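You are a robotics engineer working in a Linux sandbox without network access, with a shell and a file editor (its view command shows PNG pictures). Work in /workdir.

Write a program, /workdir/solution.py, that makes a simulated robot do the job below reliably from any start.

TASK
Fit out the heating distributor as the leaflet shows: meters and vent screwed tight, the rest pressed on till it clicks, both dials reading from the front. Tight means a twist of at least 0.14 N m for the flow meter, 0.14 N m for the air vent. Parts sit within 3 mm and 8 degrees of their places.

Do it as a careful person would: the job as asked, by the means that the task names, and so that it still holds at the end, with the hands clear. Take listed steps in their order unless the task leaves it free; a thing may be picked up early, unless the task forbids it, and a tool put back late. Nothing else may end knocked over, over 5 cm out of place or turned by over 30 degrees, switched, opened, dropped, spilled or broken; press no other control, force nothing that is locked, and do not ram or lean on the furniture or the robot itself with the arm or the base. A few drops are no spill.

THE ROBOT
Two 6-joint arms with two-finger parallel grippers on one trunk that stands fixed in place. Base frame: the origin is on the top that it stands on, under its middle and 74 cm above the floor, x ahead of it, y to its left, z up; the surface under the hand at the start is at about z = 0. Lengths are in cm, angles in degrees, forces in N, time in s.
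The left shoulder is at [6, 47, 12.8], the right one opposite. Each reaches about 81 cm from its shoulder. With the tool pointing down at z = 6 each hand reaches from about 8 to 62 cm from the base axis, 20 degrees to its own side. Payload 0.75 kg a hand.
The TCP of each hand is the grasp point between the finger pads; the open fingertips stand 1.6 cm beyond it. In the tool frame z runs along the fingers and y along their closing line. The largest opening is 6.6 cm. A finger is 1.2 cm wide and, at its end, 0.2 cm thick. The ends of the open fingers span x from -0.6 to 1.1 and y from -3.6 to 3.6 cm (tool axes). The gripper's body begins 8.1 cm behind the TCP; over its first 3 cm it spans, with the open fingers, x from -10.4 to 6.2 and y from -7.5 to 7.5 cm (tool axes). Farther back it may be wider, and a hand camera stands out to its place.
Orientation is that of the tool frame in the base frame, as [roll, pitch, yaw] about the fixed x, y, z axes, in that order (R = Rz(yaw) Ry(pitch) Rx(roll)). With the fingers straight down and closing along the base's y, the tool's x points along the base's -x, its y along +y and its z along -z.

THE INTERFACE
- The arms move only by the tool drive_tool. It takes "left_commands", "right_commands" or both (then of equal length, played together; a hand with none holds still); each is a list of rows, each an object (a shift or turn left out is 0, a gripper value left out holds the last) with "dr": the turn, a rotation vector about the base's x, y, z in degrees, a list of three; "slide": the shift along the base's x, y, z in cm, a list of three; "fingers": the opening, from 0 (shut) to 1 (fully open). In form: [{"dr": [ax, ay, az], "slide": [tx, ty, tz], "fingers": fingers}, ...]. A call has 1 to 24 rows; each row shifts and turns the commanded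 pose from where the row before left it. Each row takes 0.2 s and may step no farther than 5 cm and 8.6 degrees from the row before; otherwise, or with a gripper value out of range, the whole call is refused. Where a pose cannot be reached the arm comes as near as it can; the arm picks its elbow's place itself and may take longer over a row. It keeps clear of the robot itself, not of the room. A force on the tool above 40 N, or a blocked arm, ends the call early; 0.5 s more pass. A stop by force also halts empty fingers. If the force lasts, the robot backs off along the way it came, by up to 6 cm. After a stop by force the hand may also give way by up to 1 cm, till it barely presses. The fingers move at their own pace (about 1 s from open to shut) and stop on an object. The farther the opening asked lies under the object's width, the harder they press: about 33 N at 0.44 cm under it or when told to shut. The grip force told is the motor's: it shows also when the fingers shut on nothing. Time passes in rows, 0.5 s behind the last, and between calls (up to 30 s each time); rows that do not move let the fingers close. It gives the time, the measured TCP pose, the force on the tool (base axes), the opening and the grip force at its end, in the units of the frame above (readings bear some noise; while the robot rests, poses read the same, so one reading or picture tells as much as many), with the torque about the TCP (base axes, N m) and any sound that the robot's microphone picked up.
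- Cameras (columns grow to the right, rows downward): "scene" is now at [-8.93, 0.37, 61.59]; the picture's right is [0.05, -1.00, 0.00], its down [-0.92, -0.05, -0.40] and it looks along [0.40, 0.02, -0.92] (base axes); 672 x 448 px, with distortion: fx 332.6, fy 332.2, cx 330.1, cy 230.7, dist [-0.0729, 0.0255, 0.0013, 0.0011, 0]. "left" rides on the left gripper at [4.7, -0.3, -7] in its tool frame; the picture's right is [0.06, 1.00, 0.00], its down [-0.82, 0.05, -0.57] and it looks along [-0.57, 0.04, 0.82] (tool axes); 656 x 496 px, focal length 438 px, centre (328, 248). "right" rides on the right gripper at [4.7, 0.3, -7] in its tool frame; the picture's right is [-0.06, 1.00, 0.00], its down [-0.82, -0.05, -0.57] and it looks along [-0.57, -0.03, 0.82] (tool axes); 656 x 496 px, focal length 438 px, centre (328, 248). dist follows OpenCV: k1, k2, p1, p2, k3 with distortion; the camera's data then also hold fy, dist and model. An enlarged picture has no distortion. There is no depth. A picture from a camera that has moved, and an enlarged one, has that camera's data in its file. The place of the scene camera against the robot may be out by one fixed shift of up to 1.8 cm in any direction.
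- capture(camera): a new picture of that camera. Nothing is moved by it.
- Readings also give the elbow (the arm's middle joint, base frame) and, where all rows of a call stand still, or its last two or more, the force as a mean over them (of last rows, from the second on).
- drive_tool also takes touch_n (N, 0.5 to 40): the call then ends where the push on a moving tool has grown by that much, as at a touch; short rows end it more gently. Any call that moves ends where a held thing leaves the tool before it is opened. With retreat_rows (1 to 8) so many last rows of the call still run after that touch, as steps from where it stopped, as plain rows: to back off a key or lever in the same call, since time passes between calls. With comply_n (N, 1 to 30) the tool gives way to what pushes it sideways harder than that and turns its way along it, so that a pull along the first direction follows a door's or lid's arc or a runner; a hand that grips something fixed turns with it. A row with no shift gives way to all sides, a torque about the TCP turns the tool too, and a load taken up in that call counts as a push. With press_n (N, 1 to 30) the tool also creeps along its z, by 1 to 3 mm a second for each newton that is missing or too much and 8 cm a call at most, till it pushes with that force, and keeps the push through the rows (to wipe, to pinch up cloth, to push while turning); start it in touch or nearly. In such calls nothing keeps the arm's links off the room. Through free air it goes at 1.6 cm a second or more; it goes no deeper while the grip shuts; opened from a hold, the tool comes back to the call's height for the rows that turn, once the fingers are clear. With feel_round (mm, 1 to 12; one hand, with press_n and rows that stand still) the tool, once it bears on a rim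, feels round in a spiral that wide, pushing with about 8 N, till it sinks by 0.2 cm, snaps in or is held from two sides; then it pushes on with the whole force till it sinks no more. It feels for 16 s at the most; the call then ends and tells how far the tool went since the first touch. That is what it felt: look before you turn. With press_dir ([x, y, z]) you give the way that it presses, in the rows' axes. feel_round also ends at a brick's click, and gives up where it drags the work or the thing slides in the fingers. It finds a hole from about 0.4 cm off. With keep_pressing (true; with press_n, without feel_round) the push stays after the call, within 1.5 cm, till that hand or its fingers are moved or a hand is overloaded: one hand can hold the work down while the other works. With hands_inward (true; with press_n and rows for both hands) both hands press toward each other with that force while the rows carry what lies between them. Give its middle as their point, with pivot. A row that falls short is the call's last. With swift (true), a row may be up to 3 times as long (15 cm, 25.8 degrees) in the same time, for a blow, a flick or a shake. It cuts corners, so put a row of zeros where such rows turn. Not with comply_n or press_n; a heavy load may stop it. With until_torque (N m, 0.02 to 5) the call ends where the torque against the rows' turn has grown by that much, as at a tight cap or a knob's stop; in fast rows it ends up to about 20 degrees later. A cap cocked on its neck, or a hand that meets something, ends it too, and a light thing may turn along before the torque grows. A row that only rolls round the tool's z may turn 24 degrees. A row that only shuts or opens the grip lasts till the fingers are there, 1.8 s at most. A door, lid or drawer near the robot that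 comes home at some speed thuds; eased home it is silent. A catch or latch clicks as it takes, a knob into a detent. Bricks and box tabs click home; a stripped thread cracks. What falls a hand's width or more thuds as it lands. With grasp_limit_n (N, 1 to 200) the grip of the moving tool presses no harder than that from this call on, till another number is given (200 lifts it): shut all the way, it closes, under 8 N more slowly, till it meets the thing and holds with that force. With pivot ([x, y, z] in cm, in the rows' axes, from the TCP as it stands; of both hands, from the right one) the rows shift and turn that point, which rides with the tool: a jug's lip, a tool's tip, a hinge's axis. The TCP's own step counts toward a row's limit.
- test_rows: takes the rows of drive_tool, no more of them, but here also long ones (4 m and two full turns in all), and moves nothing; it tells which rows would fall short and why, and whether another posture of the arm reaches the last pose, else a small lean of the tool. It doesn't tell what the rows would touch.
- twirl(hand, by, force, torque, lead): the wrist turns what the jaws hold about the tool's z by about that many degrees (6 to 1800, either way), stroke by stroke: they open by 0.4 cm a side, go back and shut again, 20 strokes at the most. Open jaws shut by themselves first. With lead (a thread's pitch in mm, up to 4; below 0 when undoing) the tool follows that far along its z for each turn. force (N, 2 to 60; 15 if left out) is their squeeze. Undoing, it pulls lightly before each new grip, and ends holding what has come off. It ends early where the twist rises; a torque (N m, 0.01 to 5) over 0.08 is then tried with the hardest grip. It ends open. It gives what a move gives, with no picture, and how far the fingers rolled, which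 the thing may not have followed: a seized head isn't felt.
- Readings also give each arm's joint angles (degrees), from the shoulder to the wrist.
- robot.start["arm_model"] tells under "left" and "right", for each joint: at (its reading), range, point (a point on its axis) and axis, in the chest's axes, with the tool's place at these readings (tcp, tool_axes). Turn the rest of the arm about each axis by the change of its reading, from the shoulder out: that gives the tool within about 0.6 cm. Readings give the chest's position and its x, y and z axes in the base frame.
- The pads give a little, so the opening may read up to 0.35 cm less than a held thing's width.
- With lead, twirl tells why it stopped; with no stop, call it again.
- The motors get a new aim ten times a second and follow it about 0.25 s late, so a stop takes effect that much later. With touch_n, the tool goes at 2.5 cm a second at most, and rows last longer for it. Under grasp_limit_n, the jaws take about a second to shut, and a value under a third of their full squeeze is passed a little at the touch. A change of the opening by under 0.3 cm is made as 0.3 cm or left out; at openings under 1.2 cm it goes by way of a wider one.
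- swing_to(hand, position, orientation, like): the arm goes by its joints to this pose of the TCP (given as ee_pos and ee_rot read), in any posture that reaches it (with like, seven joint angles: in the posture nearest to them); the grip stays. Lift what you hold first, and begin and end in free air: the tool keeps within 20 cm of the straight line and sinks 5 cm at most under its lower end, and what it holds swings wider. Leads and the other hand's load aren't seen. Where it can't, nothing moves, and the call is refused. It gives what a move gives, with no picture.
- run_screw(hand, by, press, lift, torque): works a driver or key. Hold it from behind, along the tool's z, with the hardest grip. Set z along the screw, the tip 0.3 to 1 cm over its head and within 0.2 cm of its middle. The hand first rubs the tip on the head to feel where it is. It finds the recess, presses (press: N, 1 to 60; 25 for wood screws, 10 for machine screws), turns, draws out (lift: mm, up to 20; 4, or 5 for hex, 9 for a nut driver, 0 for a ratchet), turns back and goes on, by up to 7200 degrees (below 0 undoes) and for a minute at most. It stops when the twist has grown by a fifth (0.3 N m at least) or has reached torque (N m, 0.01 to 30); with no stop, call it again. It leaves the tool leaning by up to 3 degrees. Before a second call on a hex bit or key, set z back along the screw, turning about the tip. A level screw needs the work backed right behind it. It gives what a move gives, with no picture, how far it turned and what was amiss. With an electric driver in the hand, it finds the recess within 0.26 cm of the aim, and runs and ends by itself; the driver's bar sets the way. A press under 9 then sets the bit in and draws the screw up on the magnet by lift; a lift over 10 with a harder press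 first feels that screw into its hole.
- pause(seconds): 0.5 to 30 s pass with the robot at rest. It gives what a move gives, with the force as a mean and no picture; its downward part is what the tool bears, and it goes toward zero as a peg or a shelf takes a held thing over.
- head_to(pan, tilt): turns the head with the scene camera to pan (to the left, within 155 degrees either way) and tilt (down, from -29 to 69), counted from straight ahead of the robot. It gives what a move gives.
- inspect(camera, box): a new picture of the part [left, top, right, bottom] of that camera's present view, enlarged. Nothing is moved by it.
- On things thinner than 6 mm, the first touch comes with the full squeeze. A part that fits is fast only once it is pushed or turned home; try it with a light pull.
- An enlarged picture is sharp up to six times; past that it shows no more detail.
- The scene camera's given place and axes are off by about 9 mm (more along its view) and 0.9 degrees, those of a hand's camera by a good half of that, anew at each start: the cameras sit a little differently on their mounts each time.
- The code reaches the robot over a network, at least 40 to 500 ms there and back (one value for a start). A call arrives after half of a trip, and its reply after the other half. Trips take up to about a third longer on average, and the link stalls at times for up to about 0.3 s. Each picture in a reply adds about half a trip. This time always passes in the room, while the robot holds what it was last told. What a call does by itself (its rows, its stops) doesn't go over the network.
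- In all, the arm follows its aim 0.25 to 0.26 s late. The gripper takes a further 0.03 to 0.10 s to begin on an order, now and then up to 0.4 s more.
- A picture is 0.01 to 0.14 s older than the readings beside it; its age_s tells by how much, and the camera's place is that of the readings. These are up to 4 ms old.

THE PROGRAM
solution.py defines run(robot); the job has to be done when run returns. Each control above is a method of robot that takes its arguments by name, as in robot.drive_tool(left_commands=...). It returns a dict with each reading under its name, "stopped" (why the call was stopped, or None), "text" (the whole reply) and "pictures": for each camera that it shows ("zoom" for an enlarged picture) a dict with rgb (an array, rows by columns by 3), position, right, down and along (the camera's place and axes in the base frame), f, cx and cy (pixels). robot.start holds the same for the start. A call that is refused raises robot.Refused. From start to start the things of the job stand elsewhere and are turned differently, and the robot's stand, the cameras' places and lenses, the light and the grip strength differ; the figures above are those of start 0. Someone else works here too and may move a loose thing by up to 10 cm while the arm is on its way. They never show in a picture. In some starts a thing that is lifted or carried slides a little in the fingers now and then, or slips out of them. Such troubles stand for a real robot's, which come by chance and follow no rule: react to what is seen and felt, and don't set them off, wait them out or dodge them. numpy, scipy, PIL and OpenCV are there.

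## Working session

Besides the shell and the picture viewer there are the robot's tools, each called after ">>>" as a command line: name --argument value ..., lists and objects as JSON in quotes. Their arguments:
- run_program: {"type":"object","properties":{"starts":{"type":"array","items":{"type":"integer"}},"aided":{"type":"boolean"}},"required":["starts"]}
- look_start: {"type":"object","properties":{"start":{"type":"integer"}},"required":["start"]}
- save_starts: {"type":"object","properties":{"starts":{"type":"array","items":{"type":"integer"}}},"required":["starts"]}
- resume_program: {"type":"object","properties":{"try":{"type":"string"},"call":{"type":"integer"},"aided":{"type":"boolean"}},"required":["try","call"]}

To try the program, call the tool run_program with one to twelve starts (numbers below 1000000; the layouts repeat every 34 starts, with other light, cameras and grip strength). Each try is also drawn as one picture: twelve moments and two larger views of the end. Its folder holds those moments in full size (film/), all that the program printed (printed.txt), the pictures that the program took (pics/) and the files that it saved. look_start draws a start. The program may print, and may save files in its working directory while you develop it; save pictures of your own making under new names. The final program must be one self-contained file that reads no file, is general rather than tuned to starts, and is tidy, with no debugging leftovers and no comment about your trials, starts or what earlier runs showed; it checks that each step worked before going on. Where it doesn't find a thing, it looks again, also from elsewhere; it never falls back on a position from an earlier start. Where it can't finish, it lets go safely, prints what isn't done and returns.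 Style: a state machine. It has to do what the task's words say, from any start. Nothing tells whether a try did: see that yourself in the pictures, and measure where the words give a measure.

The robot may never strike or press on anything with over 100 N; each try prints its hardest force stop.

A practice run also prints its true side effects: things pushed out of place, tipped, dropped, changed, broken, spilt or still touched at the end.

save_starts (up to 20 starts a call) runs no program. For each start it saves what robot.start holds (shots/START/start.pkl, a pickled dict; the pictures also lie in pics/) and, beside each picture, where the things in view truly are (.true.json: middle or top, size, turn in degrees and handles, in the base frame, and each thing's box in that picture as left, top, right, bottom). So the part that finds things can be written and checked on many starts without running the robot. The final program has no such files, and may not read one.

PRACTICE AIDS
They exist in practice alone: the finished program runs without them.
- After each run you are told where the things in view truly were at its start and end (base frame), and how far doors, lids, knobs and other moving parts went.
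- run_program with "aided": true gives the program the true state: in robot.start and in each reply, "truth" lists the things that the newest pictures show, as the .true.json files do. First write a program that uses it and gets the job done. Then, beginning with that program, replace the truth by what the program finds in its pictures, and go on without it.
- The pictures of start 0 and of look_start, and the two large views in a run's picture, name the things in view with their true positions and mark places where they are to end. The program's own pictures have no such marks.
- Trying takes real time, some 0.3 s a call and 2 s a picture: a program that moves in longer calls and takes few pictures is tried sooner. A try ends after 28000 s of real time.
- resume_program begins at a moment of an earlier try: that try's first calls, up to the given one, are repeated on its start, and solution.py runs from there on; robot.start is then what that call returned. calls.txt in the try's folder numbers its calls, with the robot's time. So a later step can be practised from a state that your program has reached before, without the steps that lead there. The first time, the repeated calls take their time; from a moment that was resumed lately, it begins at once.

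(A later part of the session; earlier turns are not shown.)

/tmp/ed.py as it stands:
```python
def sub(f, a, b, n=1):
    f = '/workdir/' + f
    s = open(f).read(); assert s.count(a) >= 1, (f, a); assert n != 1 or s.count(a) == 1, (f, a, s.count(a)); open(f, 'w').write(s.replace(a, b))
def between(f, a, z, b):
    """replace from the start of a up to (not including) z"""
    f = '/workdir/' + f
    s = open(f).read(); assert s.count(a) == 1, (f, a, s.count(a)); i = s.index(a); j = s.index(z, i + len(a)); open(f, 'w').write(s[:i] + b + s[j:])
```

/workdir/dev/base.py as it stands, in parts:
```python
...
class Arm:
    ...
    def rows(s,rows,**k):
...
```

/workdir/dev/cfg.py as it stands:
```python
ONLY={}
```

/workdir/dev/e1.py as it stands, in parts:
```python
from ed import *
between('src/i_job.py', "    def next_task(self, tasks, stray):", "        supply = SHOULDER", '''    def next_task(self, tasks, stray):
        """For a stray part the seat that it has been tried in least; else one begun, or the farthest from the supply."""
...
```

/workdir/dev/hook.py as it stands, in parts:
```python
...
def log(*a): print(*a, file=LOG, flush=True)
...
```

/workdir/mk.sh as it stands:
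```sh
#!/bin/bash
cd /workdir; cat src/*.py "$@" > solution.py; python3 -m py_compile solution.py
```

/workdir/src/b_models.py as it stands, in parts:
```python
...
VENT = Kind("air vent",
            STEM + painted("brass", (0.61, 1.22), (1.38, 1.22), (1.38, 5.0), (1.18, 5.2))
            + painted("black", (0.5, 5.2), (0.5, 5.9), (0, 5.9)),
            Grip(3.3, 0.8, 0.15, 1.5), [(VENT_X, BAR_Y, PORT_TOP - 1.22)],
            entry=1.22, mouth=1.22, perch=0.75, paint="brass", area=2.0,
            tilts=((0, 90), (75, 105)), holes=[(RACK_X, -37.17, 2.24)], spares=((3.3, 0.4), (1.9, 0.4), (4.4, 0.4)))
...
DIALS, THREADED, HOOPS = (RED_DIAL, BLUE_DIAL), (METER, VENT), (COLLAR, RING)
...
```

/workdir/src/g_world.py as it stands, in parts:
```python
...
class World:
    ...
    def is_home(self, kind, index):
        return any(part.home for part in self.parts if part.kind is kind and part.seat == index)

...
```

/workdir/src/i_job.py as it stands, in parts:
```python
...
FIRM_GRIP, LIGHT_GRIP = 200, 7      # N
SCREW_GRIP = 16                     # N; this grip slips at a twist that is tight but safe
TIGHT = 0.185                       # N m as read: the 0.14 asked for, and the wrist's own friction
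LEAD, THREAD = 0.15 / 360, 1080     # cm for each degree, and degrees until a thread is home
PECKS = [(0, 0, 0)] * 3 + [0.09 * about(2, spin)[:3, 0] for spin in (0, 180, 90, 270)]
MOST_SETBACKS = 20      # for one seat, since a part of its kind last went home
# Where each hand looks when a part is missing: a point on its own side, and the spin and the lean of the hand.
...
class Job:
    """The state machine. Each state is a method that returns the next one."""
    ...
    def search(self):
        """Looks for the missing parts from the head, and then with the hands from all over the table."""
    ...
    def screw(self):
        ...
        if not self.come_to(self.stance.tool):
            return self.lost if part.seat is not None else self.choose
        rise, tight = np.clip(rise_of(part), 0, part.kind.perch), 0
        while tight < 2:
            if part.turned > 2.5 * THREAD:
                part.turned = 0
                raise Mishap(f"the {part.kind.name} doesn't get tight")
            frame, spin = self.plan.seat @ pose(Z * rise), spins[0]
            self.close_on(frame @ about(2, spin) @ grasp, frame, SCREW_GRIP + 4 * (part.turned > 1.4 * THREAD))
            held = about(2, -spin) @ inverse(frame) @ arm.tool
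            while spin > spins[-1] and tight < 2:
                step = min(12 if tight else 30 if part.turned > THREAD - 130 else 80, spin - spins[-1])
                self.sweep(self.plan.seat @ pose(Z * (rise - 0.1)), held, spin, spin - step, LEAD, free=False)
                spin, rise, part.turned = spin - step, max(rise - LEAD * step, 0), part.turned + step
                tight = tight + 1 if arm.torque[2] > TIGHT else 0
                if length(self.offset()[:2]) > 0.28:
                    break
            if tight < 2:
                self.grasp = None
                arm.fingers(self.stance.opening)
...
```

```bash
cd /workdir; cat dev/tq.py; cat > dev/tq2.py <<'E'
import re,glob,sys,numpy as np
run=int(sys.argv[1]); rows=[]
for f in sorted(glob.glob('/workdir/runs/%03d_*/log.txt'%run)):
    cur=None
    for l in open(f):
        m=re.match(r'([A-Z_]+) #\d+ \S+ \S+ \(.(\w+) \w+., (\d)\) (\w+)',l)
        if m:
            if cur and cur['T']: rows.append(cur)
            cur=dict(f=f.split('/')[-2][9:],k=m[2]+m[3]+m[4][0],T=[],t=[],g=0) if m[1]=='SCREW' else None
        m=re.search(r'sweep.*turned (\d+).*T \[(.*?)\] w \S+/(\d+)',l)
        if m and cur: cur['T'].append(float(m[2].split(',')[2])); cur['t'].append(int(m[1])); cur['g']=m[3]
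out=[]
for r in rows:
    T=np.array(r['T']); b=np.median(T[:-3]) if len(T)>5 else np.nan
    out.append((T[-2:].max()-b,'%s %s grip %s base %.2f sd %.2f last %s at %s'%(r['f'],r['k'],r['g'],b,T[:-3].std(),T[-5:],r['t'][-5:])))
out.sort()
for d,s in out[:int(sys.argv[2])]: print('%.2f'%d,s)
print(np.nanpercentile([d for d,_ in out],[0,5,25,50,75,100]).round(2),len(out))
E
python3 dev/tq2.py 26 16; python3 dev/tq2.py 25 5
```

```text
import re,sys,glob,numpy as np
out=[]
for f in sorted(glob.glob('/workdir/runs/%03d_start*/log.txt'%int(sys.argv[1]))):
    T=None
    for l in list(open(f))+['END']:
        if re.match('[A-Z]',l):
            if T: out.append(T)
            T=[] if l.startswith('SCREW') else None
        m=re.search(r'sweep.*turned (\d+) off \[(.*?)\].* T \[.*, (\S+)\]',l)
        if m and T is not None: T.append((int(m[1]),float(m[3]),np.linalg.norm(np.array(m[2].split(),float)[:2])))
print(len(out),'last two',np.percentile([min(T[-1][1],T[-2][1]) for T in out],[0,10,50,90]),np.percentile([T[-1][1] for T in out],[0,10,50,90,100]))
print('turned',np.percentile([T[-1][0] for T in out],[0,10,50,90,100]),'off',np.percentile([max(t[2] for t in T) for T in out],[50,90,97,100]).round(2))
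F=[t[1] for T in out for t in T if t[0]<800]; print('free',np.percentile(F,[1,10,50,90,99,100]), 'off free',np.percentile([t[2] for T in out for t in T if t[0]<800],[50,90,99,100]).round(2))
0.15 43 flow3r grip 16 base 0.10 sd 0.07 last [0.13 0.21 0.17 0.2  0.25] at [1152, 1164, 1194, 1206, 1236]
0.16 70 air0r grip 16 base 0.04 sd 0.02 last [0.02 0.05 0.01 0.2  0.21] at [960, 990, 1020, 1050, 1080]
0.17 49 flow0l grip 16 base 0.04 sd 0.02 last [0.02 0.03 0.12 0.21 0.19] at [990, 1020, 1050, 1080, 1110]
0.17 84 flow0l grip 14 base 0.06 sd 0.03 last [0.08 0.05 0.05 0.22 0.23] at [960, 990, 1020, 1050, 1080]
0.18 43 flow0l grip 16 base 0.06 sd 0.03 last [0.04 0.03 0.07 0.24 0.22] at [960, 990, 1020, 1050, 1080]
0.18 76 flow0l grip 15 base 0.04 sd 0.02 last [0.05 0.06 0.06 0.21 0.23] at [960, 990, 1020, 1050, 1080]
0.19 78 flow2r grip 15 base 0.08 sd 0.02 last [0.08 0.08 0.11 0.19 0.27] at [960, 990, 1020, 1050, 1080]
0.19 39 air0r grip 16 base 0.08 sd 0.04 last [0.06 0.08 0.14 0.27 0.19] at [990, 1020, 1050, 1080, 1110]
0.19 43 flow1r grip 15 base 0.05 sd 0.01 last [0.05 0.03 0.01 0.24 0.21] at [960, 990, 1020, 1050, 1080]
0.19 43 flow2r grip 15 base 0.06 sd 0.03 last [0.08 0.04 0.09 0.2  0.25] at [960, 990, 1020, 1050, 1080]
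0.19 72 flow2l grip 15 base 0.06 sd 0.03 last [0.07 0.02 0.03 0.25 0.22] at [920, 1000, 1030, 1060, 1090]
0.19 81 flow1r grip 15 base 0.05 sd 0.03 last [0.05 0.03 0.05 0.23 0.24] at [990, 1020, 1050, 1080, 1110]
0.20 72 flow3l grip 16 base 0.08 sd 0.03 last [0.04 0.1  0.08 0.27 0.22] at [960, 990, 1020, 1050, 1080]
0.20 76 flow1r grip 16 base 0.04 sd 0.02 last [0.04 0.06 0.05 0.2  0.24] at [960, 990, 1020, 1050, 1080]
0.20 84 air0r grip 16 base 0.08 sd 0.03 last [0.07 0.09 0.1  0.22 0.28] at [1020, 1050, 1080, 1110, 1140]
0.20 72 flow0r grip 16 base 0.04 sd 0.03 last [0.   0.04 0.07 0.24 0.23] at [1050, 1080, 1110, 1140, 1170]
[0.15 0.17 0.2  0.22 0.26 0.3 ] 60
0.14 2 flow3r grip 16 base 0.08 sd 0.08 last [0.24 0.16 0.16 0.22 0.22] at [1194, 1224, 1236, 1266, 1280]
0.14 7 air0r grip 16 base 0.11 sd 0.03 last [0.14 0.13 0.15 0.25 0.24] at [1000, 1030, 1040, 1070, 1080]
0.15 34 flow1l grip 15 base 0.06 sd 0.02 last [0.09 0.07 0.08 0.2  0.21] at [960, 990, 1020, 1050, 1080]
0.15 37 flow3r grip 16 base 0.07 sd 0.02 last [0.06 0.04 0.11 0.22 0.2 ] at [960, 990, 1020, 1050, 1080]
0.16 6 flow0r grip 14 base 0.06 sd 0.03 last [0.11 0.06 0.18 0.22 0.22] at [990, 1020, 1050, 1080, 1110]
[0.14 0.15 0.19 0.22 0.25 0.34] 60
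```

```bash
cd /workdir; cat > /tmp/x27.py <<'E'

SCREW_GRIP = 196
TIGHT = 0.3
_open = Job.open_tasks
Job.open_tasks = lambda j: [t for t in _open(j) if t[0] in THREADED and (t[0] is VENT or t[1] in (0, 3))] or [t for t in [(VENT, 0)] if not j.world.is_home(*t) and j.setbacks[t] < 3]
E
./mk.sh dev/hook.py /tmp/x27.py; for s in 43 49 69 76 81; do echo -n "$s "; grep -oE "w 3.9[0-9]/[0-9]+" runs/026_start$s/log.txt | cut -d/ -f2 | sort -n | tail -1; done
```

```text
43 33
49 33
69 33
76 34
81 33
```

>>> run_program --starts '[69,43]' --aided true

```text
start 69: the program ran to its end; ended at 434 s after 229 calls; force stops 0; side effects: none; picture: runs/027_start69/film.png
truly, at the start (base frame, cm): heating distributor middle [31.5, 5.6, 5.5], turned -90.0 degrees; flow meter middle [42.0, 43.5, 4.8], turned -90.0 degrees; flow meter middle [42.0, 37.9, 4.8], turned -90.0 degrees; flow meter middle [42.0, 32.3, 4.8], turned -90.0 degrees; flow meter middle [42.0, 26.7, 4.8], turned -90.0 degrees; air vent middle [42.0, -32.2, 5.2], turned -90.0 degrees; lock collar middle [34.3, 28.6, 1.9], turned -94.0 degrees; lock collar middle [48.8, 42.9, 1.2], turned -47.0 degrees; lock collar middle [48.8, 30.4, 1.2], turned -18.0 degrees; lock collar middle [35.9, 44.9, 1.9], turned 69.0 degrees; adaptor ring middle [32.4, 34.1, 1.8], turned 13.0 degrees; adaptor ring middle [28.9, 27.3, 1.8], turned 3.0 degrees; adaptor ring middle [12.7, 35.2, 0.6], turned 75.0 degrees; adaptor ring middle [19.7, 43.1, 1.8], turned -130.0 degrees; actuator head middle [50.3, -10.4, 2.6], turned 30.0 degrees; actuator head middle [53.1, -35.4, 2.0], turned 4.0 degrees
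truly, at the end (base frame, cm): heating distributor middle [31.5, 5.6, 5.5], turned -90.0 degrees; flow meter middle [35.1, 12.8, 11.2], turned -141.0 degrees; flow meter middle [35.0, -3.7, 11.2], turned -108.0 degrees; flow meter middle [42.0, 32.3, 4.8], turned -90.0 degrees; flow meter middle [42.0, 26.7, 4.8], turned -90.0 degrees; air vent middle [35.0, -9.1, 10.8], turned -58.0 degrees; lock collar middle [34.3, 28.6, 1.9], turned -94.0 degrees; lock collar middle [48.9, 42.9, 1.2], turned -47.0 degrees; lock collar middle [48.9, 30.4, 1.2], turned -18.0 degrees; lock collar middle [35.9, 44.9, 1.9], turned 69.0 degrees; adaptor ring middle [32.4, 34.1, 1.8], turned 13.0 degrees; adaptor ring middle [28.9, 27.3, 1.8], turned 3.0 degrees; adaptor ring middle [12.7, 35.2, 0.6], turned 75.0 degrees; adaptor ring middle [19.7, 43.1, 1.8], turned -130.0 degrees; actuator head middle [50.3, -10.4, 2.6], turned 30.0 degrees; actuator head middle [53.1, -35.4, 2.0], turned 4.0 degrees
Not done: flow meter 2, flow meter 3, lock collar 1, lock collar 2, lock collar 3, lock collar 4, adaptor ring 1, adaptor ring 2, adaptor ring 3, adaptor ring 4, actuator head 1, actuator head 2, actuator head 3, actuator head 4, red dial 1, blue dial 1

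start 43: the program ran to its end; ended at 467 s after 258 calls; force stops 0; side effects: none; picture: runs/027_start43/film.png
truly, at the start (base frame, cm): heating distributor middle [31.5, -4.4, 5.5], turned -90.0 degrees; flow meter middle [42.0, 33.5, 4.8], turned -90.0 degrees; flow meter middle [42.0, 27.9, 4.8], turned -90.0 degrees; flow meter middle [42.0, 22.3, 4.8], turned -90.0 degrees; flow meter middle [42.0, 16.7, 4.8], turned -90.0 degrees; air vent middle [42.0, -42.2, 5.2], turned -90.0 degrees; lock collar middle [36.2, 20.0, 1.9], turned 20.0 degrees; lock collar middle [48.1, 19.1, 1.4], turned 62.0 degrees; lock collar middle [32.0, 26.9, 1.9], turned 59.0 degrees; lock collar middle [28.7, 18.5, 1.9], turned -90.0 degrees; adaptor ring middle [34.0, 40.0, 0.6], turned -160.0 degrees; adaptor ring middle [28.7, 32.1, 1.8], turned -90.0 degrees; adaptor ring middle [15.7, 24.3, 0.6], turned 100.0 degrees; adaptor ring middle [22.9, 29.5, 1.8], turned 165.0 degrees; actuator head middle [43.8, -4.4, 3.2], turned -33.0 degrees; actuator head middle [35.1, -36.6, 3.2], turned -139.0 degrees
truly, at the end (base frame, cm): heating distributor middle [31.5, -4.4, 5.5], turned -90.0 degrees; flow meter middle [42.0, 33.5, 4.8], turned -90.0 degrees; flow meter middle [35.1, -13.7, 11.2], turned 2.0 degrees; flow meter middle [42.0, 22.3, 4.8], turned -90.0 degrees; flow meter middle [35.1, 2.8, 11.2], turned 39.0 degrees; air vent middle [35.1, -19.1, 10.8], turned -54.0 degrees; lock collar middle [36.2, 20.0, 1.9], turned 20.0 degrees; lock collar middle [48.2, 19.1, 1.4], turned 63.0 degrees; lock collar middle [32.0, 26.9, 1.9], turned 59.0 degrees; lock collar middle [28.7, 18.5, 1.9], turned -90.0 degrees; adaptor ring middle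 [34.0, 40.0, 0.6], turned -160.0 degrees; adaptor ring middle [28.7, 32.1, 1.8], turned -90.0 degrees; adaptor ring middle [15.7, 24.3, 0.6], turned 100.0 degrees; adaptor ring middle [22.9, 29.5, 1.8], turned 165.0 degrees; actuator head middle [43.7, -4.4, 3.2], turned -33.0 degrees; actuator head middle [35.1, -36.6, 3.2], turned -139.0 degrees
Not done: flow meter 2, flow meter 3, lock collar 1, lock collar 2, lock collar 3, lock collar 4, adaptor ring 1, adaptor ring 2, adaptor ring 3, adaptor ring 4, actuator head 1, actuator head 2, actuator head 3, actuator head 4, red dial 1, blue dial 1
```

```bash
cd /workdir; python3 dev/tq2.py 27 10; grep -h "drive_tool" runs/027_*/log.txt | cut -c1-120
```

```text
0.33 43 flow3r grip 33 base 0.09 sd 0.09 last [0.29 0.4  0.26 0.42 0.33] at [1080, 1110, 1140, 1152, 1182]
0.33 43 flow0l grip 33 base 0.05 sd 0.02 last [0.06 0.05 0.17 0.38 0.32] at [1200, 1230, 1260, 1280, 1310]
0.40 69 air0r grip 32 base 0.07 sd 0.03 last [0.07 0.1  0.04 0.31 0.46] at [960, 990, 1020, 1050, 1080]
0.41 69 flow0l grip 33 base 0.07 sd 0.05 last [0.08 0.1  0.29 0.41 0.48] at [990, 1020, 1050, 1080, 1110]
0.42 43 air0r grip 33 base 0.07 sd 0.04 last [0.07 0.19 0.27 0.49 0.32] at [1020, 1050, 1080, 1110, 1140]
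0.43 69 flow3r grip 33 base 0.05 sd 0.02 last [0.03 0.05 0.29 0.4  0.48] at [990, 1020, 1050, 1080, 1110]
[0.33 0.33 0.35 0.4  0.42 0.43] 6
```

```bash
cd /workdir; for f in runs/02[456]_*/log.txt; do grep -oE "w 3.[89][0-9]/[0-9]+" $f | cut -d/ -f2 | sort -n | tail -1; done | sort -n | tr '\n' ' '; cd dev; python3 - <<'E'
from ed import *
sub('src/i_job.py','SCREW_GRIP = 16 ','SCREW_GRIP = 24 ')
sub('src/i_job.py','TIGHT = 0.185  ','TIGHT = 0.22   ')
sub('src/i_job.py','SCREW_GRIP + 4 * (part','SCREW_GRIP + 6 * (part')
sub('src/i_job.py','min(12 if tight','min(20 if tight')
sub('src/i_job.py','MOST_SETBACKS = 20      #','MOST_SETBACKS = 20                  #')
E
sed -n 1,14p ../src/i_job.py; cd ..; for s in 39 43 70 76 78; do ./S 26 $s | grep -A3 "^SEARCH" | cut -c1-110 | head -4; done
```

```text
24 25 26 26 26 26 28 28 28 28 29 30 30 31 32 33 33 33 33 33 33 34 34 34 34 34 34 34 34 34 34 34 34 34 34 34 # ------------------------------------------------------------------- the job

PARKED = {hand: pose((26, SHOULDER[hand][1], 26)) @ POINTING_DOWN for hand in HANDS}
FIRM_GRIP, LIGHT_GRIP = 200, 7      # N
SCREW_GRIP = 24                     # N; this grip slips at a twist that is tight but safe
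TIGHT = 0.22                        # N m as read: the 0.14 asked for, and the wrist's own friction
LEAD, THREAD = 0.15 / 360, 1080     # cm for each degree, and degrees until a thread is home
PECKS = [(0, 0, 0)] * 3 + [0.09 * about(2, spin)[:3, 0] for spin in (0, 180, 90, 270)]
MOST_SETBACKS = 20                  # for one seat, since a part of its kind last went home
# Where each hand looks when a part is missing: a point on its own side, and the spin and the lean of the hand.
TOUR = (((46, 44), 0, 0), ((47, 26), 0, 0), ((43, 7), 0, 0), ((24, 8), 0, 0), ((10, 22), 0, 0), ((28, 30), 0, 0),
        ((30, 52), 0, 0), ((47, 44), 160, 0), ((49, 24), 160, -12), ((48, 9), 160, -22), ((30, 30), 160, 0))


SEARCH #540 t881 ('adaptor ring', 3) left sb0.0
 survey scene [0, 0, 0, 4, 4, 1, 1] missing [0, 0, 0, 0, 0, 0, 0]
APPROACH #549 t886 ('adaptor ring', 3) left sb0.0 at [30.62 38.11 1.75] tilt 0 cost 1.6 left slant 10 elbow 14
CARRY #559 t899 ('adaptor ring', 3) left sb0.0
SEARCH #318 t588 ('air vent', 0) left sb0.0
 survey scene [0, 0, 4, 4, 4, 1, 1] missing [0, 1, 0, 0, 0, 0, 0]
 survey right [0, 1, 4, 4, 4, 1, 1] missing [0, 0, 0, 0, 0, 0, 0]
APPROACH #329 t600 ('air vent', 0) right sb0.0 at [42.24 -42.13 5.18] tilt 0 cost 2.3 right slant 5 elbow 107
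SEARCH #863 t1519 ('red dial', 0) right sb0.0
 survey scene [0, 0, 0, 0, 0, 0, 1] missing [0, 0, 0, 0, 0, 1, 0]
 survey right [0, 0, 0, 0, 0, 1, 1] missing [0, 0, 0, 0, 0, 0, 0]
APPROACH #874 t1531 ('red dial', 0) right sb0.0 at [48.69 -48.04 1.76] tilt 0 cost 5.3 right slant 0 elbow 98
SEARCH #27 t50 ('flow meter', 3) right sb0.0
 survey scene [3, 1, 4, 4, 4, 1, 1] missing [1, 0, 0, 0, 0, 0, 0]
 survey left [4, 1, 4, 4, 4, 1, 1] missing [0, 0, 0, 0, 0, 0, 0]
APPROACH #40 t71 ('flow meter', 3) left sb0.0 at [41.6 9.18 2.27] tilt 89 cost 9.3 left slant 11 elbow 68
SEARCH #627 t1158 ('adaptor ring', 3) left sb0.0
 survey scene [0, 0, 0, 3, 4, 1, 1] missing [0, 0, 0, 1, 0, 0, 0]
 survey left [0, 0, 0, 4, 4, 1, 1] missing [0, 0, 0, 0, 0, 0, 0]
APPROACH #638 t1172 ('adaptor ring', 3) left sb0.0 at [5.4 19.96 0.37] tilt 0 cost 2.3 left slant 0 elbow 135
```

```bash
cd /workdir; ./mk.sh dev/hook.py; rm -rf /tmp/src_run28; cp -r src /tmp/src_run28
```

```text
(no output)
```

>>> run_program --starts '[69,68,71,73,74,75,77,79,82,83,103,106]' --aided true

```text
start 69: the program ran to its end; ended at 1510 s after 1000 calls; force stops 2, the hardest at 40 N; side effects: none; picture: runs/028_start69/film.png
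truly, at the start (base frame, cm): heating distributor middle [31.5, 5.6, 5.5], turned -90.0 degrees; flow meter middle [42.0, 43.5, 4.8], turned -90.0 degrees; flow meter middle [42.0, 37.9, 4.8], turned -90.0 degrees; flow meter middle [42.0, 32.3, 4.8], turned -90.0 degrees; flow meter middle [42.0, 26.7, 4.8], turned -90.0 degrees; air vent middle [42.0, -32.2, 5.2], turned -90.0 degrees; lock collar middle [34.3, 28.6, 1.9], turned -94.0 degrees; lock collar middle [48.8, 42.9, 1.2], turned -47.0 degrees; lock collar middle [48.8, 30.4, 1.2], turned -18.0 degrees; lock collar middle [35.9, 44.9, 1.9], turned 69.0 degrees; adaptor ring middle [32.4, 34.1, 1.8], turned 13.0 degrees; adaptor ring middle [28.9, 27.3, 1.8], turned 3.0 degrees; adaptor ring middle [12.7, 35.2, 0.6], turned 75.0 degrees; adaptor ring middle [19.7, 43.1, 1.8], turned -130.0 degrees; actuator head middle [50.3, -10.4, 2.6], turned 30.0 degrees; actuator head middle [53.1, -35.4, 2.0], turned 4.0 degrees
truly, at the end (base frame, cm): heating distributor middle [31.5, 5.6, 5.5], turned -90.0 degrees; flow meter middle [35.1, 1.8, 11.2], turned 159.0 degrees; flow meter middle [35.1, -3.7, 11.2], turned -113.0 degrees; flow meter middle [35.1, 12.8, 11.2], turned 156.0 degrees; flow meter middle [35.1, 7.3, 11.2], turned -109.0 degrees; air vent middle [35.1, -9.1, 10.8], turned -55.0 degrees; lock collar middle [35.1, -3.7, 9.7], turned -174.0 degrees; lock collar middle [35.1, 7.3, 9.7], turned -96.0 degrees; lock collar middle [35.1, 12.8, 9.7], turned 111.0 degrees; lock collar middle [35.1, 1.8, 9.7], turned -70.0 degrees; actuator head middle [27.9, 12.8, 10.8], turned -65.0 degrees; actuator head middle [27.9, 7.3, 10.8], turned -24.0 degrees; actuator head middle [27.9, 1.8, 10.8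], turned -80.0 degrees; actuator head middle [27.9, -3.7, 10.8], turned 175.0 degrees; red thermometer middle [35.1, 18.5, 9.5], turned -86.0 degrees; blue thermometer middle [27.9, 18.5, 9.5], turned -90.0 degrees
pick: the blue dial isn't where it was
The distributor is fitted out.

start 68: the program ran to its end; ended at 1380 s after 930 calls; force stops 2, the hardest at 40 N; side effects: none; picture: runs/028_start68/film.png
truly, at the start (base frame, cm): heating distributor middle [30.1, 6.0, 5.5], turned -91.0 degrees; flow meter middle [41.0, 43.7, 4.8], turned -91.0 degrees; flow meter middle [41.0, 38.1, 4.8], turned -91.0 degrees; flow meter middle [40.9, 32.5, 4.8], turned -91.0 degrees; flow meter middle [41.8, 23.5, 2.4], turned -156.0 degrees; air vent middle [40.2, -32.0, 5.2], turned -91.0 degrees; lock collar middle [34.2, 28.8, 1.9], turned -91.0 degrees; lock collar middle [34.4, 37.7, 1.9], turned -168.0 degrees; lock collar middle [48.7, 33.0, 0.7], turned -121.0 degrees; lock collar middle [26.7, 37.5, 1.9], turned 94.0 degrees; adaptor ring middle [46.0, 40.2, 1.8], turned -30.0 degrees; adaptor ring middle [28.6, 45.9, 1.8], turned -29.0 degrees; adaptor ring middle [22.8, 45.6, 1.8], turned 105.0 degrees; adaptor ring middle [21.8, 29.4, 1.8], turned -26.0 degrees; actuator head middle [42.0, -1.6, 3.2], turned 43.0 degrees; actuator head middle [31.1, -26.1, 3.2], turned -117.0 degrees
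truly, at the end (base frame, cm): heating distributor middle [30.1, 6.0, 5.5], turned -91.0 degrees; flow meter middle [33.7, 2.1, 11.2], turned 162.0 degrees; flow meter middle [33.6, -3.4, 11.2], turned 166.0 degrees; flow meter middle [33.7, 7.6, 11.2], turned -116.0 degrees; flow meter middle [33.8, 13.1, 11.2], turned 74.0 degrees; air vent middle [33.5, -8.8, 10.8], turned -71.0 degrees; lock collar middle [33.8, 13.1, 9.7], turned -95.0 degrees; lock collar middle [33.7, 7.6, 9.7], turned 150.0 degrees; lock collar middle [33.6, -3.4, 9.7], turned 129.0 degrees; lock collar middle [33.7, 2.1, 9.7], turned 12.0 degrees; actuator head middle [26.6, 13.2, 10.8], turned -121.0 degrees; actuator head middle [26.5, 7.7, 10.8], turned -131.0 degrees; actuator head middle [26.5, 2.2, 10.8], turned -41.0 degrees; actuator head middle [26.4, -3.3, 10.8], turned -126.0 degrees; red thermometer middle [33.9, 18.8, 9.5], turned -90.0 degrees; blue thermometer middle [26.7, 18.9, 9.5], turned -92.0 degrees
press_on_top: stopped in row 1 (left hand): the force on the tool passed its limit at 40 N (the readings are from after the stop); the commanded pose is now the measured one
The distributor is fitted out.

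start 71: the program ran to its end; ended at 1518 s after 922 calls; force stops 0; side effects: none; picture: runs/028_start71/film.png
truly, at the start (base frame, cm): heating distributor middle [31.5, -5.4, 5.5], turned -90.0 degrees; flow meter middle [41.9, 32.5, 4.8], turned -90.0 degrees; flow meter middle [41.9, 26.9, 4.8], turned -90.0 degrees; flow meter middle [41.9, 21.3, 4.8], turned -90.0 degrees; flow meter middle [41.9, 15.7, 4.8], turned -90.0 degrees; air vent middle [42.0, -43.2, 5.2], turned -90.0 degrees; lock collar middle [27.3, 23.0, 1.9], turned -62.0 degrees; lock collar middle [47.9, 30.2, 1.5], turned -179.0 degrees; lock collar middle [47.0, 17.6, 1.9], turned -68.0 degrees; lock collar middle [37.1, 32.0, 1.9], turned 30.0 degrees; adaptor ring middle [34.0, 26.1, 1.8], turned 27.0 degrees; adaptor ring middle [27.6, 30.1, 1.8], turned 5.0 degrees; adaptor ring middle [18.3, 19.2, 1.8], turned -173.0 degrees; adaptor ring middle [18.8, 33.2, 1.8], turned 96.0 degrees; actuator head middle [46.1, -16.2, 3.2], turned -76.0 degrees; actuator head middle [30.8, -42.7, 3.2], turned 99.0 degrees
truly, at the end (base frame, cm): heating distributor middle [31.4, -5.4, 5.5], turned -90.0 degrees; flow meter middle [35.0, 1.8, 11.2], turned -132.0 degrees; flow meter middle [35.0, -14.7, 11.2], turned 5.0 degrees; flow meter middle [35.0, -3.7, 11.2], turned -131.0 degrees; flow meter middle [35.0, -9.2, 11.2], turned -141.0 degrees; air vent middle [35.0, -20.1, 10.8], turned -71.0 degrees; lock collar middle [35.0, -14.7, 9.7], turned -144.0 degrees; lock collar middle [35.0, -3.7, 9.7], turned 171.0 degrees; lock collar middle [35.0, 1.8, 9.7], turned -92.0 degrees; lock collar middle [35.0, -9.2, 9.7], turned -76.0 degrees; actuator head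 middle [27.8, 1.8, 10.8], turned -115.0 degrees; actuator head middle [27.8, -3.7, 10.8], turned -42.0 degrees; actuator head middle [27.8, -9.2, 10.8], turned 139.0 degrees; actuator head middle [27.8, -14.7, 10.8], turned 45.0 degrees; red thermometer middle [35.0, 7.5, 9.5], turned -87.0 degrees; blue thermometer middle [27.8, 7.5, 9.5], turned -90.0 degrees
The distributor is fitted out.

start 73: the program ran to its end; ended at 1379 s after 930 calls; force stops 0; side effects: none; picture: runs/028_start73/film.png
truly, at the start (base frame, cm): heating distributor middle [30.9, 5.9, 5.5], turned -91.0 degrees; flow meter middle [42.1, 43.6, 4.8], turned -91.0 degrees; flow meter middle [42.0, 38.0, 4.8], turned -91.0 degrees; flow meter middle [41.9, 32.4, 4.8], turned -91.0 degrees; flow meter middle [42.7, 15.7, 2.4], turned -76.0 degrees; air vent middle [40.7, -32.1, 5.2], turned -91.0 degrees; lock collar middle [35.2, 28.7, 1.9], turned -91.0 degrees; lock collar middle [48.8, 37.4, 1.2], turned -76.0 degrees; lock collar middle [35.4, 42.3, 1.9], turned -91.0 degrees; lock collar middle [28.6, 28.8, 1.9], turned -91.0 degrees; adaptor ring middle [37.7, 37.5, 1.8], turned 98.0 degrees; adaptor ring middle [29.9, 45.2, 1.8], turned 179.0 degrees; adaptor ring middle [19.5, 42.2, 1.8], turned -175.0 degrees; adaptor ring middle [16.2, 34.5, 1.1], turned 23.0 degrees; actuator head middle [44.5, -12.5, 3.2], turned 68.0 degrees; actuator head middle [35.5, -34.6, 3.2], turned -98.0 degrees
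truly, at the end (base frame, cm): heating distributor middle [30.9, 5.9, 5.5], turned -91.0 degrees; flow meter middle [34.7, 13.0, 11.2], turned 172.0 degrees; flow meter middle [34.6, 7.5, 11.2], turned -135.0 degrees; flow meter middle [34.4, 2.0, 11.2], turned -178.0 degrees; flow meter middle [34.3, -3.5, 11.2], turned 176.0 degrees; air vent middle [34.2, -8.9, 10.8], turned -132.0 degrees; lock collar middle [34.6, 7.5, 9.7], turned -93.0 degrees; lock collar middle [34.7, 13.0, 9.7], turned -104.0 degrees; lock collar middle [34.3, -3.5, 9.7], turned 149.0 degrees; lock collar middle [34.4, 2.0, 9.7], turned -175.0 degrees; actuator head middle [27.5, 13.2, 10.8], turned -117.0 degrees; actuator head middle [27.4, 7.7, 10.8], turned -120.0 degrees; actuator head middle [27.2, 2.2, 10.8], turned -151.0 degrees; actuator head middle [27.1, -3.3, 10.8], turned -141.0 degrees; red thermometer middle [34.8, 18.7, 9.5], turned -94.0 degrees; blue thermometer middle [27.6, 18.8, 9.5], turned -92.0 degrees
The distributor is fitted out.

start 74: the program ran to its end; ended at 1671 s after 1140 calls; force stops 0; side effects: none; picture: runs/028_start74/film.png
truly, at the start (base frame, cm): heating distributor middle [38.8, -5.7, 5.5], turned 99.0 degrees; flow meter middle [42.2, 40.7, 1.2], turned 88.0 degrees; flow meter middle [42.0, 27.9, 4.8], turned -90.0 degrees; flow meter middle [42.0, 22.3, 4.8], turned -90.0 degrees; flow meter middle [42.0, 16.7, 4.8], turned -90.0 degrees; air vent middle [42.0, -42.2, 5.2], turned -90.0 degrees; lock collar middle [37.7, 24.3, 1.9], turned 180.0 degrees; lock collar middle [48.0, 33.9, 1.5], turned -80.0 degrees; lock collar middle [29.4, 28.5, 1.9], turned -112.0 degrees; lock collar middle [48.2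, 18.7, 1.4], turned 98.0 degrees; adaptor ring middle [33.4, 18.4, 1.8], turned -140.0 degrees; adaptor ring middle [28.3, 35.1, 1.8], turned -99.0 degrees; adaptor ring middle [13.4, 22.3, 0.6], turned 151.0 degrees; adaptor ring middle [19.2, 35.6, 1.8], turned 30.0 degrees; actuator head middle [34.0, -27.5, 3.8], turned -90.0 degrees; actuator head middle [49.8, -40.6, 2.0], turned 102.0 degrees
truly, at the end (base frame, cm): heating distributor middle [38.6, -5.6, 5.5], turned 98.0 degrees; flow meter middle [33.7, 3.1, 11.2], turned 109.0 degrees; flow meter middle [36.1, -13.2, 11.2], turned -12.0 degrees; flow meter middle [35.3, -7.8, 11.2], turned -114.0 degrees; flow meter middle [34.5, -2.3, 11.2], turned -116.0 degrees; air vent middle [32.9, 8.5, 10.8], turned 120.0 degrees; lock collar middle [35.3, -7.8, 9.7], turned 112.0 degrees; lock collar middle [34.5, -2.3, 9.7], turned 176.0 degrees; lock collar middle [36.1, -13.2, 9.7], turned 172.0 degrees; lock collar middle [33.7, 3.1, 9.7], turned -118.0 degrees; adaptor ring middle [41.6, -1.3, 8.6], turned 152.0 degrees; actuator head middle [43.2, -12.1, 10.8], turned -70.0 degrees; actuator head middle [42.4, -6.7, 10.8], turned -20.0 degrees; actuator head middle [41.6, -1.3, 10.8], turned 73.0 degrees; actuator head middle [40.8, 4.2, 10.8], turned -164.0 degrees; red thermometer middle [37.0, -18.8, 9.5], turned 98.0 degrees
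carry: stopped in row 6 (left hand): the held thing left the tool; the commanded pose is now the measured one
pick: the adaptor ring isn't where it was
put_away: stopped in row 1 (right hand): the held thing left the tool; the commanded pose is now the measured one
The distributor is fitted out.

start 75: the program ran to its end; ended at 2103 s after 1263 calls; force stops 4, the hardest at 41 N; side effects: none; picture: runs/028_start75/film.png
truly, at the start (base frame, cm): heating distributor middle [33.2, -6.0, 5.5], turned -14.0 degrees; flow meter middle [42.0, 33.5, 4.8], turned -90.0 degrees; flow meter middle [42.0, 27.9, 4.8], turned -90.0 degrees; flow meter middle [42.0, 22.3, 4.8], turned -90.0 degrees; flow meter middle [41.9, 10.7, 2.4], turned -6.0 degrees; air vent middle [42.0, -42.2, 5.2], turned -90.0 degrees; lock collar middle [35.3, 18.5, 1.9], turned -90.0 degrees; lock collar middle [37.2, 27.8, 1.9], turned 54.0 degrees; lock collar middle [46.5, 24.2, 1.9], turned 90.0 degrees; lock collar middle [27.8, 14.7, 1.9], turned -122.0 degrees; adaptor ring middle [28.1, 28.2, 1.8], turned 133.0 degrees; adaptor ring middle [31.6, 35.6, 1.8], turned -152.0 degrees; adaptor ring middle [13.1, 24.8, 0.6], turned 119.0 degrees; adaptor ring middle [20.6, 28.7, 1.8], turned -17.0 degrees; actuator head middle [29.9, -24.3, 3.2], turned 5.0 degrees; actuator head middle [35.9, -37.6, 3.2], turned -3.0 degrees
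truly, at the end (base frame, cm): heating distributor middle [33.2, -6.0, 5.5], turned -14.0 degrees; flow meter middle [32.4, -2.0, 11.2], turned -140.0 degrees; flow meter middle [37.8, -3.4, 11.2], turned -132.0 degrees; flow meter middle [43.1, -4.7, 11.2], turned -137.0 degrees; flow meter middle [27.1, -0.7, 11.2], turned 74.0 degrees; air vent middle [48.4, -6.0, 10.8], turned -44.0 degrees; lock collar middle [32.4, -2.0, 9.7], turned -145.0 degrees; lock collar middle [27.1, -0.7, 9.7], turned 26.0 degrees; lock collar middle [37.8, -3.4, 9.7], turned 32.0 degrees; lock collar middle [43.1, -4.7, 9.7], turned -118.0 degrees; actuator head middle [25.4, -7.7, 10.8], turned -153.0 degrees; actuator head middle [30.7, -9.0, 10.8], turned 178.0 degrees; actuator head middle [36.1, -10.4, 10.8], turned 10.0 degrees; actuator head middle [41.4, -11.7, 10.8], turned -59.0 degrees; red thermometer middle [21.6, 0.6, 9.5], turned -13.0 degrees; blue thermometer middle [19.8, -6.4, 9.5], turned -16.0 degrees
carry: stopped in row 17 (right hand): the held thing left the tool; the commanded pose is now the measured one
The distributor is fitted out.

start 77: the program ran to its end; ended at 1438 s after 922 calls; force stops 0; side effects: none; picture: runs/028_start77/film.png
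truly, at the start (base frame, cm): heating distributor middle [31.5, -4.4, 5.5], turned -90.0 degrees; flow meter middle [42.0, 33.5, 4.8], turned -90.0 degrees; flow meter middle [42.0, 27.9, 4.8], turned -90.0 degrees; flow meter middle [42.0, 22.3, 4.8], turned -90.0 degrees; flow meter middle [42.0, 16.7, 4.8], turned -90.0 degrees; air vent middle [42.0, -42.2, 5.2], turned -90.0 degrees; lock collar middle [36.2, 20.0, 1.9], turned 20.0 degrees; lock collar middle [48.1, 19.1, 1.4], turned 62.0 degrees; lock collar middle [32.0, 26.9, 1.9], turned 59.0 degrees; lock collar middle [28.7, 18.5, 1.9], turned -90.0 degrees; adaptor ring middle [34.0, 40.0, 0.6], turned -160.0 degrees; adaptor ring middle [28.7, 32.1, 1.8], turned -90.0 degrees; adaptor ring middle [15.7, 24.3, 0.6], turned 100.0 degrees; adaptor ring middle [22.9, 29.5, 1.8], turned 165.0 degrees; actuator head middle [43.8, -4.4, 3.2], turned -33.0 degrees; actuator head middle [35.1, -36.6, 3.2], turned -139.0 degrees
truly, at the end (base frame, cm): heating distributor middle [31.5, -4.4, 5.5], turned -90.0 degrees; flow meter middle [35.1, -13.7, 11.2], turned 6.0 degrees; flow meter middle [35.1, -2.7, 11.2], turned 81.0 degrees; flow meter middle [35.1, -8.2, 11.2], turned -134.0 degrees; flow meter middle [35.1, 2.8, 11.2], turned -126.0 degrees; air vent middle [35.1, -19.1, 10.8], turned -58.0 degrees; lock collar middle [35.1, -13.7, 9.7], turned -71.0 degrees; lock collar middle [35.1, 2.8, 9.7], turned 18.0 degrees; lock collar middle [35.1, -8.2, 9.7], turned -32.0 degrees; lock collar middle [35.1, -2.7, 9.7], turned 10.0 degrees; actuator head middle [27.9, 2.8, 10.8], turned -136.0 degrees; actuator head middle [27.9, -2.7, 10.8], turned -150.0 degrees; actuator head middle [27.9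, -8.2, 10.8], turned -159.0 degrees; actuator head middle [27.9, -13.7, 10.8], turned 137.0 degrees; red thermometer middle [35.1, 8.5, 9.5], turned -93.0 degrees; blue thermometer middle [27.8, 8.5, 9.5], turned -91.0 degrees
The distributor is fitted out.

start 79: the program ran to its end; ended at 1506 s after 977 calls; force stops 0; side effects: none; picture: runs/028_start79/film.png
truly, at the start (base frame, cm): heating distributor middle [31.5, -4.4, 5.5], turned -90.0 degrees; flow meter middle [42.0, 33.5, 4.8], turned -90.0 degrees; flow meter middle [42.0, 27.9, 4.8], turned -90.0 degrees; flow meter middle [42.0, 22.3, 4.8], turned -90.0 degrees; flow meter middle [43.2, 5.5, 2.4], turned 178.0 degrees; air vent middle [42.0, -42.2, 5.2], turned -90.0 degrees; lock collar middle [34.0, 19.0, 1.9], turned 174.0 degrees; lock collar middle [46.5, 30.4, 1.9], turned 10.0 degrees; lock collar middle [31.4, 31.4, 1.9], turned -98.0 degrees; lock collar middle [28.7, 18.5, 1.9], turned -90.0 degrees; adaptor ring middle [26.1, 27.8, 1.8], turned -151.0 degrees; adaptor ring middle [48.1, 35.7, 1.3], turned -7.0 degrees; adaptor ring middle [16.8, 32.4, 1.3], turned 47.0 degrees; adaptor ring middle [18.1, 21.7, 1.8], turned -1.0 degrees; actuator head middle [46.8, -26.3, 3.2], turned -63.0 degrees; actuator head middle [30.7, -31.7, 3.2], turned 159.0 degrees
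truly, at the end (base frame, cm): heating distributor middle [31.4, -4.5, 5.5], turned -90.0 degrees; flow meter middle [35.0, -2.8, 11.2], turned 151.0 degrees; flow meter middle [35.0, -8.3, 11.2], turned -149.0 degrees; flow meter middle [35.1, 2.7, 11.2], turned -125.0 degrees; flow meter middle [35.0, -13.8, 11.2], turned 121.0 degrees; air vent middle [34.9, -19.2, 10.8], turned -63.0 degrees; lock collar middle [35.0, -2.8, 9.7], turned -89.0 degrees; lock collar middle [35.0, -13.8, 9.7], turned -111.0 degrees; lock collar middle [35.0, -8.3, 9.7], turned 177.0 degrees; lock collar middle [35.1, 2.7, 9.7], turned -112.0 degrees; actuator head middle [27.9, 2.7, 10.8], turned 173.0 degrees; actuator head middle [27.8, -2.8, 10.8], turned -161.0 degrees; actuator head middle [27.8, -8.3, 10.8], turned -143.0 degrees; actuator head middle [27.8, -13.8, 10.8], turned -173.0 degrees; red thermometer middle [35.1, 8.4, 9.5], turned -88.0 degrees; blue thermometer middle [27.9, 8.4, 9.5], turned -89.0 degrees
pick: the lock collar isn't where it was
carry: stopped in row 5 (right hand): the held thing left the tool; the commanded pose is now the measured one
The distributor is fitted out.

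start 82: the program ran to its end; ended at 1816 s after 961 calls; force stops 0; side effects: none; picture: runs/028_start82/film.png
truly, at the start (base frame, cm): heating distributor middle [31.5, -4.4, 5.5], turned -90.0 degrees; flow meter middle [38.8, 43.0, 1.2], turned -74.0 degrees; flow meter middle [42.0, 27.9, 4.8], turned -90.0 degrees; flow meter middle [42.0, 22.3, 4.8], turned -90.0 degrees; flow meter middle [42.0, 13.1, 2.4], turned 66.0 degrees; air vent middle [42.0, -42.2, 5.2], turned -90.0 degrees; lock collar middle [34.3, 19.4, 1.9], turned 151.0 degrees; lock collar middle [48.0, 18.5, 1.5], turned 43.0 degrees; lock collar middle [27.0, 33.8, 1.9], turned -45.0 degrees; lock collar middle [28.7, 18.5, 1.9], turned -90.0 degrees; adaptor ring middle [27.2, 27.8, 1.8], turned -111.0 degrees; adaptor ring middle [47.9, 25.6, 1.4], turned 113.0 degrees; adaptor ring middle [12.4, 21.2, 0.6], turned 133.0 degrees; adaptor ring middle [20.4, 30.4, 1.8], turned -127.0 degrees; actuator head middle [45.2, -8.7, 3.2], turned -6.0 degrees; actuator head middle [35.5, -43.7, 3.2], turned 150.0 degrees
truly, at the end (base frame, cm): heating distributor middle [31.5, -4.4, 5.5], turned -90.0 degrees; flow meter middle [35.1, -2.7, 11.2], turned 43.0 degrees; flow meter middle [35.1, -13.7, 11.2], turned 14.0 degrees; flow meter middle [35.1, -8.2, 11.2], turned -176.0 degrees; flow meter middle [35.1, 2.8, 11.2], turned 61.0 degrees; air vent middle [35.1, -19.1, 10.8], turned -57.0 degrees; lock collar middle [35.1, -13.7, 9.7], turned 67.0 degrees; lock collar middle [35.1, 2.8, 9.7], turned -2.0 degrees; lock collar middle [35.1, -8.2, 9.7], turned -136.0 degrees; lock collar middle [35.1, -2.7, 9.7], turned 9.0 degrees; actuator head middle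 [27.9, 2.8, 10.8], turned -147.0 degrees; actuator head middle [27.9, -2.7, 10.8], turned -121.0 degrees; actuator head middle [27.9, -8.2, 10.8], turned -160.0 degrees; actuator head middle [27.9, -13.7, 10.8], turned -138.0 degrees; red thermometer middle [35.1, 8.5, 9.5], turned -88.0 degrees; blue thermometer middle [27.9, 8.5, 9.5], turned -90.0 degrees
The distributor is fitted out.

start 83: the program ran to its end; ended at 1710 s after 1006 calls; force stops 1, the hardest at 40 N; side effects: none; picture: runs/028_start83/film.png
truly, at the start (base frame, cm): heating distributor middle [31.5, -4.4, 5.5], turned -90.0 degrees; flow meter middle [42.0, 33.5, 4.8], turned -90.0 degrees; flow meter middle [42.0, 27.9, 4.8], turned -90.0 degrees; flow meter middle [42.0, 22.3, 4.8], turned -90.0 degrees; flow meter middle [43.4, 12.3, 2.4], turned -33.0 degrees; air vent middle [42.0, -42.2, 5.2], turned -90.0 degrees; lock collar middle [34.7, 21.1, 1.9], turned 119.0 degrees; lock collar middle [48.0, 31.4, 1.5], turned 21.0 degrees; lock collar middle [29.9, 31.0, 1.9], turned -64.0 degrees; lock collar middle [28.7, 20.3, 1.9], turned -120.0 degrees; adaptor ring middle [28.7, 25.3, 1.8], turned -90.0 degrees; adaptor ring middle [47.9, 23.5, 1.4], turned 44.0 degrees; adaptor ring middle [18.2, 31.6, 1.8], turned 6.0 degrees; adaptor ring middle [2.7, 21.8, 0.6], turned -113.0 degrees; actuator head middle [43.1, -12.4, 3.2], turned 143.0 degrees; actuator head middle [36.5, -43.7, 3.2], turned 136.0 degrees
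truly, at the end (base frame, cm): heating distributor middle [31.5, -4.4, 5.5], turned -90.0 degrees; flow meter middle [35.1, -2.7, 11.2], turned -148.0 degrees; flow meter middle [35.0, -13.7, 11.2], turned 14.0 degrees; flow meter middle [35.0, -8.2, 11.2], turned -118.0 degrees; flow meter middle [35.1, 2.8, 11.2], turned -172.0 degrees; air vent middle [35.0, -19.1, 10.8], turned -69.0 degrees; lock collar middle [35.0, -13.7, 9.7], turned 31.0 degrees; lock collar middle [35.1, 2.8, 9.7], turned -43.0 degrees; lock collar middle [35.0, -8.2, 9.7], turned -151.0 degrees; lock collar middle [35.1, -2.7, 9.7], turned -30.0 degrees; actuator head middle [27.9, 2.8, 10.8], turned -162.0 degrees; actuator head middle [27.9, -2.7, 10.8], turned -172.0 degrees; actuator head middle [27.8, -8.2, 10.8], turned -81.0 degrees; actuator head middle [27.8, -13.7, 10.8], turned -177.0 degrees; red thermometer middle [35.1, 8.5, 9.5], turned -87.0 degrees; blue thermometer middle [27.9, 8.5, 9.5], turned -90.0 degrees
The distributor is fitted out.

start 103: the program ran to its end; ended at 2091 s after 1301 calls; force stops 1, the hardest at 40 N; side effects: none; picture: runs/028_start103/film.png
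truly, at the start (base frame, cm): heating distributor middle [31.5, 5.6, 5.5], turned -90.0 degrees; flow meter middle [42.0, 43.5, 4.8], turned -90.0 degrees; flow meter middle [42.0, 37.9, 4.8], turned -90.0 degrees; flow meter middle [42.0, 32.3, 4.8], turned -90.0 degrees; flow meter middle [42.0, 26.7, 4.8], turned -90.0 degrees; air vent middle [42.0, -32.2, 5.2], turned -90.0 degrees; lock collar middle [34.3, 28.6, 1.9], turned -94.0 degrees; lock collar middle [48.8, 42.9, 1.2], turned -47.0 degrees; lock collar middle [48.8, 30.4, 1.2], turned -18.0 degrees; lock collar middle [35.9, 44.9, 1.9], turned 69.0 degrees; adaptor ring middle [32.4, 34.1, 1.8], turned 13.0 degrees; adaptor ring middle [28.9, 27.3, 1.8], turned 3.0 degrees; adaptor ring middle [12.7, 35.2, 0.6], turned 75.0 degrees; adaptor ring middle [19.7, 43.1, 1.8], turned -130.0 degrees; actuator head middle [50.3, -10.4, 2.6], turned 30.0 degrees; actuator head middle [53.1, -35.4, 2.0], turned 4.0 degrees
truly, at the end (base frame, cm): heating distributor middle [31.5, 5.6, 5.5], turned -90.0 degrees; flow meter middle [35.1, -3.7, 11.2], turned -124.0 degrees; flow meter middle [35.1, 1.8, 11.2], turned 179.0 degrees; flow meter middle [35.1, 7.3, 11.2], turned -131.0 degrees; flow meter middle [35.1, 12.8, 11.2], turned -118.0 degrees; air vent middle [35.1, -9.1, 10.8], turned -66.0 degrees; lock collar middle [35.1, -3.7, 9.7], turned -171.0 degrees; lock collar middle [35.1, 7.3, 9.7], turned -105.0 degrees; lock collar middle [35.1, 12.8, 9.7], turned -76.0 degrees; lock collar middle [35.1, 1.8, 9.7], turned 18.0 degrees; adaptor ring middle [27.9, -3.7, 8.6], turned 2.0 degrees; actuator head middle [27.9, 12.8, 10.8], turned -141.0 degrees; actuator head middle [27.9, 7.3, 10.8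], turned -24.0 degrees; actuator head middle [27.9, 1.8, 10.8], turned -118.0 degrees; actuator head middle [20.3, -18.5, 3.2], turned -152.0 degrees; red thermometer middle [35.1, 18.5, 9.5], turned -90.0 degrees
Not done: actuator head 4

start 106: the program ran to its end; ended at 1418 s after 967 calls; force stops 0; side effects: none; picture: runs/028_start106/film.png
truly, at the start (base frame, cm): heating distributor middle [32.3, 5.9, 5.5], turned 139.0 degrees; flow meter middle [42.0, 43.5, 4.8], turned -90.0 degrees; flow meter middle [42.0, 37.9, 4.8], turned -90.0 degrees; flow meter middle [42.0, 32.3, 4.8], turned -90.0 degrees; flow meter middle [42.0, 26.7, 4.8], turned -90.0 degrees; air vent middle [42.0, -32.2, 5.2], turned -90.0 degrees; lock collar middle [48.0, 45.7, 1.5], turned -178.0 degrees; lock collar middle [35.3, 35.3, 1.9], turned -90.0 degrees; lock collar middle [29.6, 42.2, 1.9], turned 69.0 degrees; lock collar middle [48.1, 35.6, 1.4], turned 41.0 degrees; adaptor ring middle [28.7, 35.3, 1.8], turned -90.0 degrees; adaptor ring middle [33.5, 27.9, 1.8], turned 83.0 degrees; adaptor ring middle [23.0, 36.2, 1.8], turned -121.0 degrees; adaptor ring middle [3.9, 28.9, 0.6], turned -14.0 degrees; actuator head middle [51.6, -17.5, 2.0], turned 25.0 degrees; actuator head middle [51.1, -23.0, 2.0], turned 59.0 degrees
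truly, at the end (base frame, cm): heating distributor middle [31.9, 6.3, 5.5], turned 142.0 degrees; flow meter middle [26.7, 5.8, 11.2], turned -146.0 degrees; flow meter middle [31.1, 2.4, 11.2], turned -174.0 degrees; flow meter middle [35.4, -0.9, 11.2], turned -107.0 degrees; flow meter middle [22.4, 9.2, 11.2], turned -120.0 degrees; air vent middle [18.1, 12.5, 10.8], turned -42.0 degrees; lock collar middle [22.4, 9.2, 9.7], turned 133.0 degrees; lock collar middle [35.4, -0.9, 9.7], turned -38.0 degrees; lock collar middle [31.1, 2.4, 9.7], turned 23.0 degrees; lock collar middle [26.7, 5.8, 9.7], turned 105.0 degrees; actuator head middle [39.8, 4.7, 10.8], turned 23.0 degrees; actuator head middle [35.5, 8.1, 10.8], turned -102.0 degrees; actuator head middle [31.2, 11.5, 10.8], turned -1.0 degrees; actuator head middle [26.8, 14.9, 10.8], turned -11.0 degrees; red thermometer middle [39.9, -4.4, 9.5], turned 140.0 degrees; blue thermometer middle [44.3, 1.2, 9.5], turned 143.0 degrees
perch: the lock collar doesn't go into its seat
pick: the adaptor ring isn't where it was
The distributor is fitted out.
```

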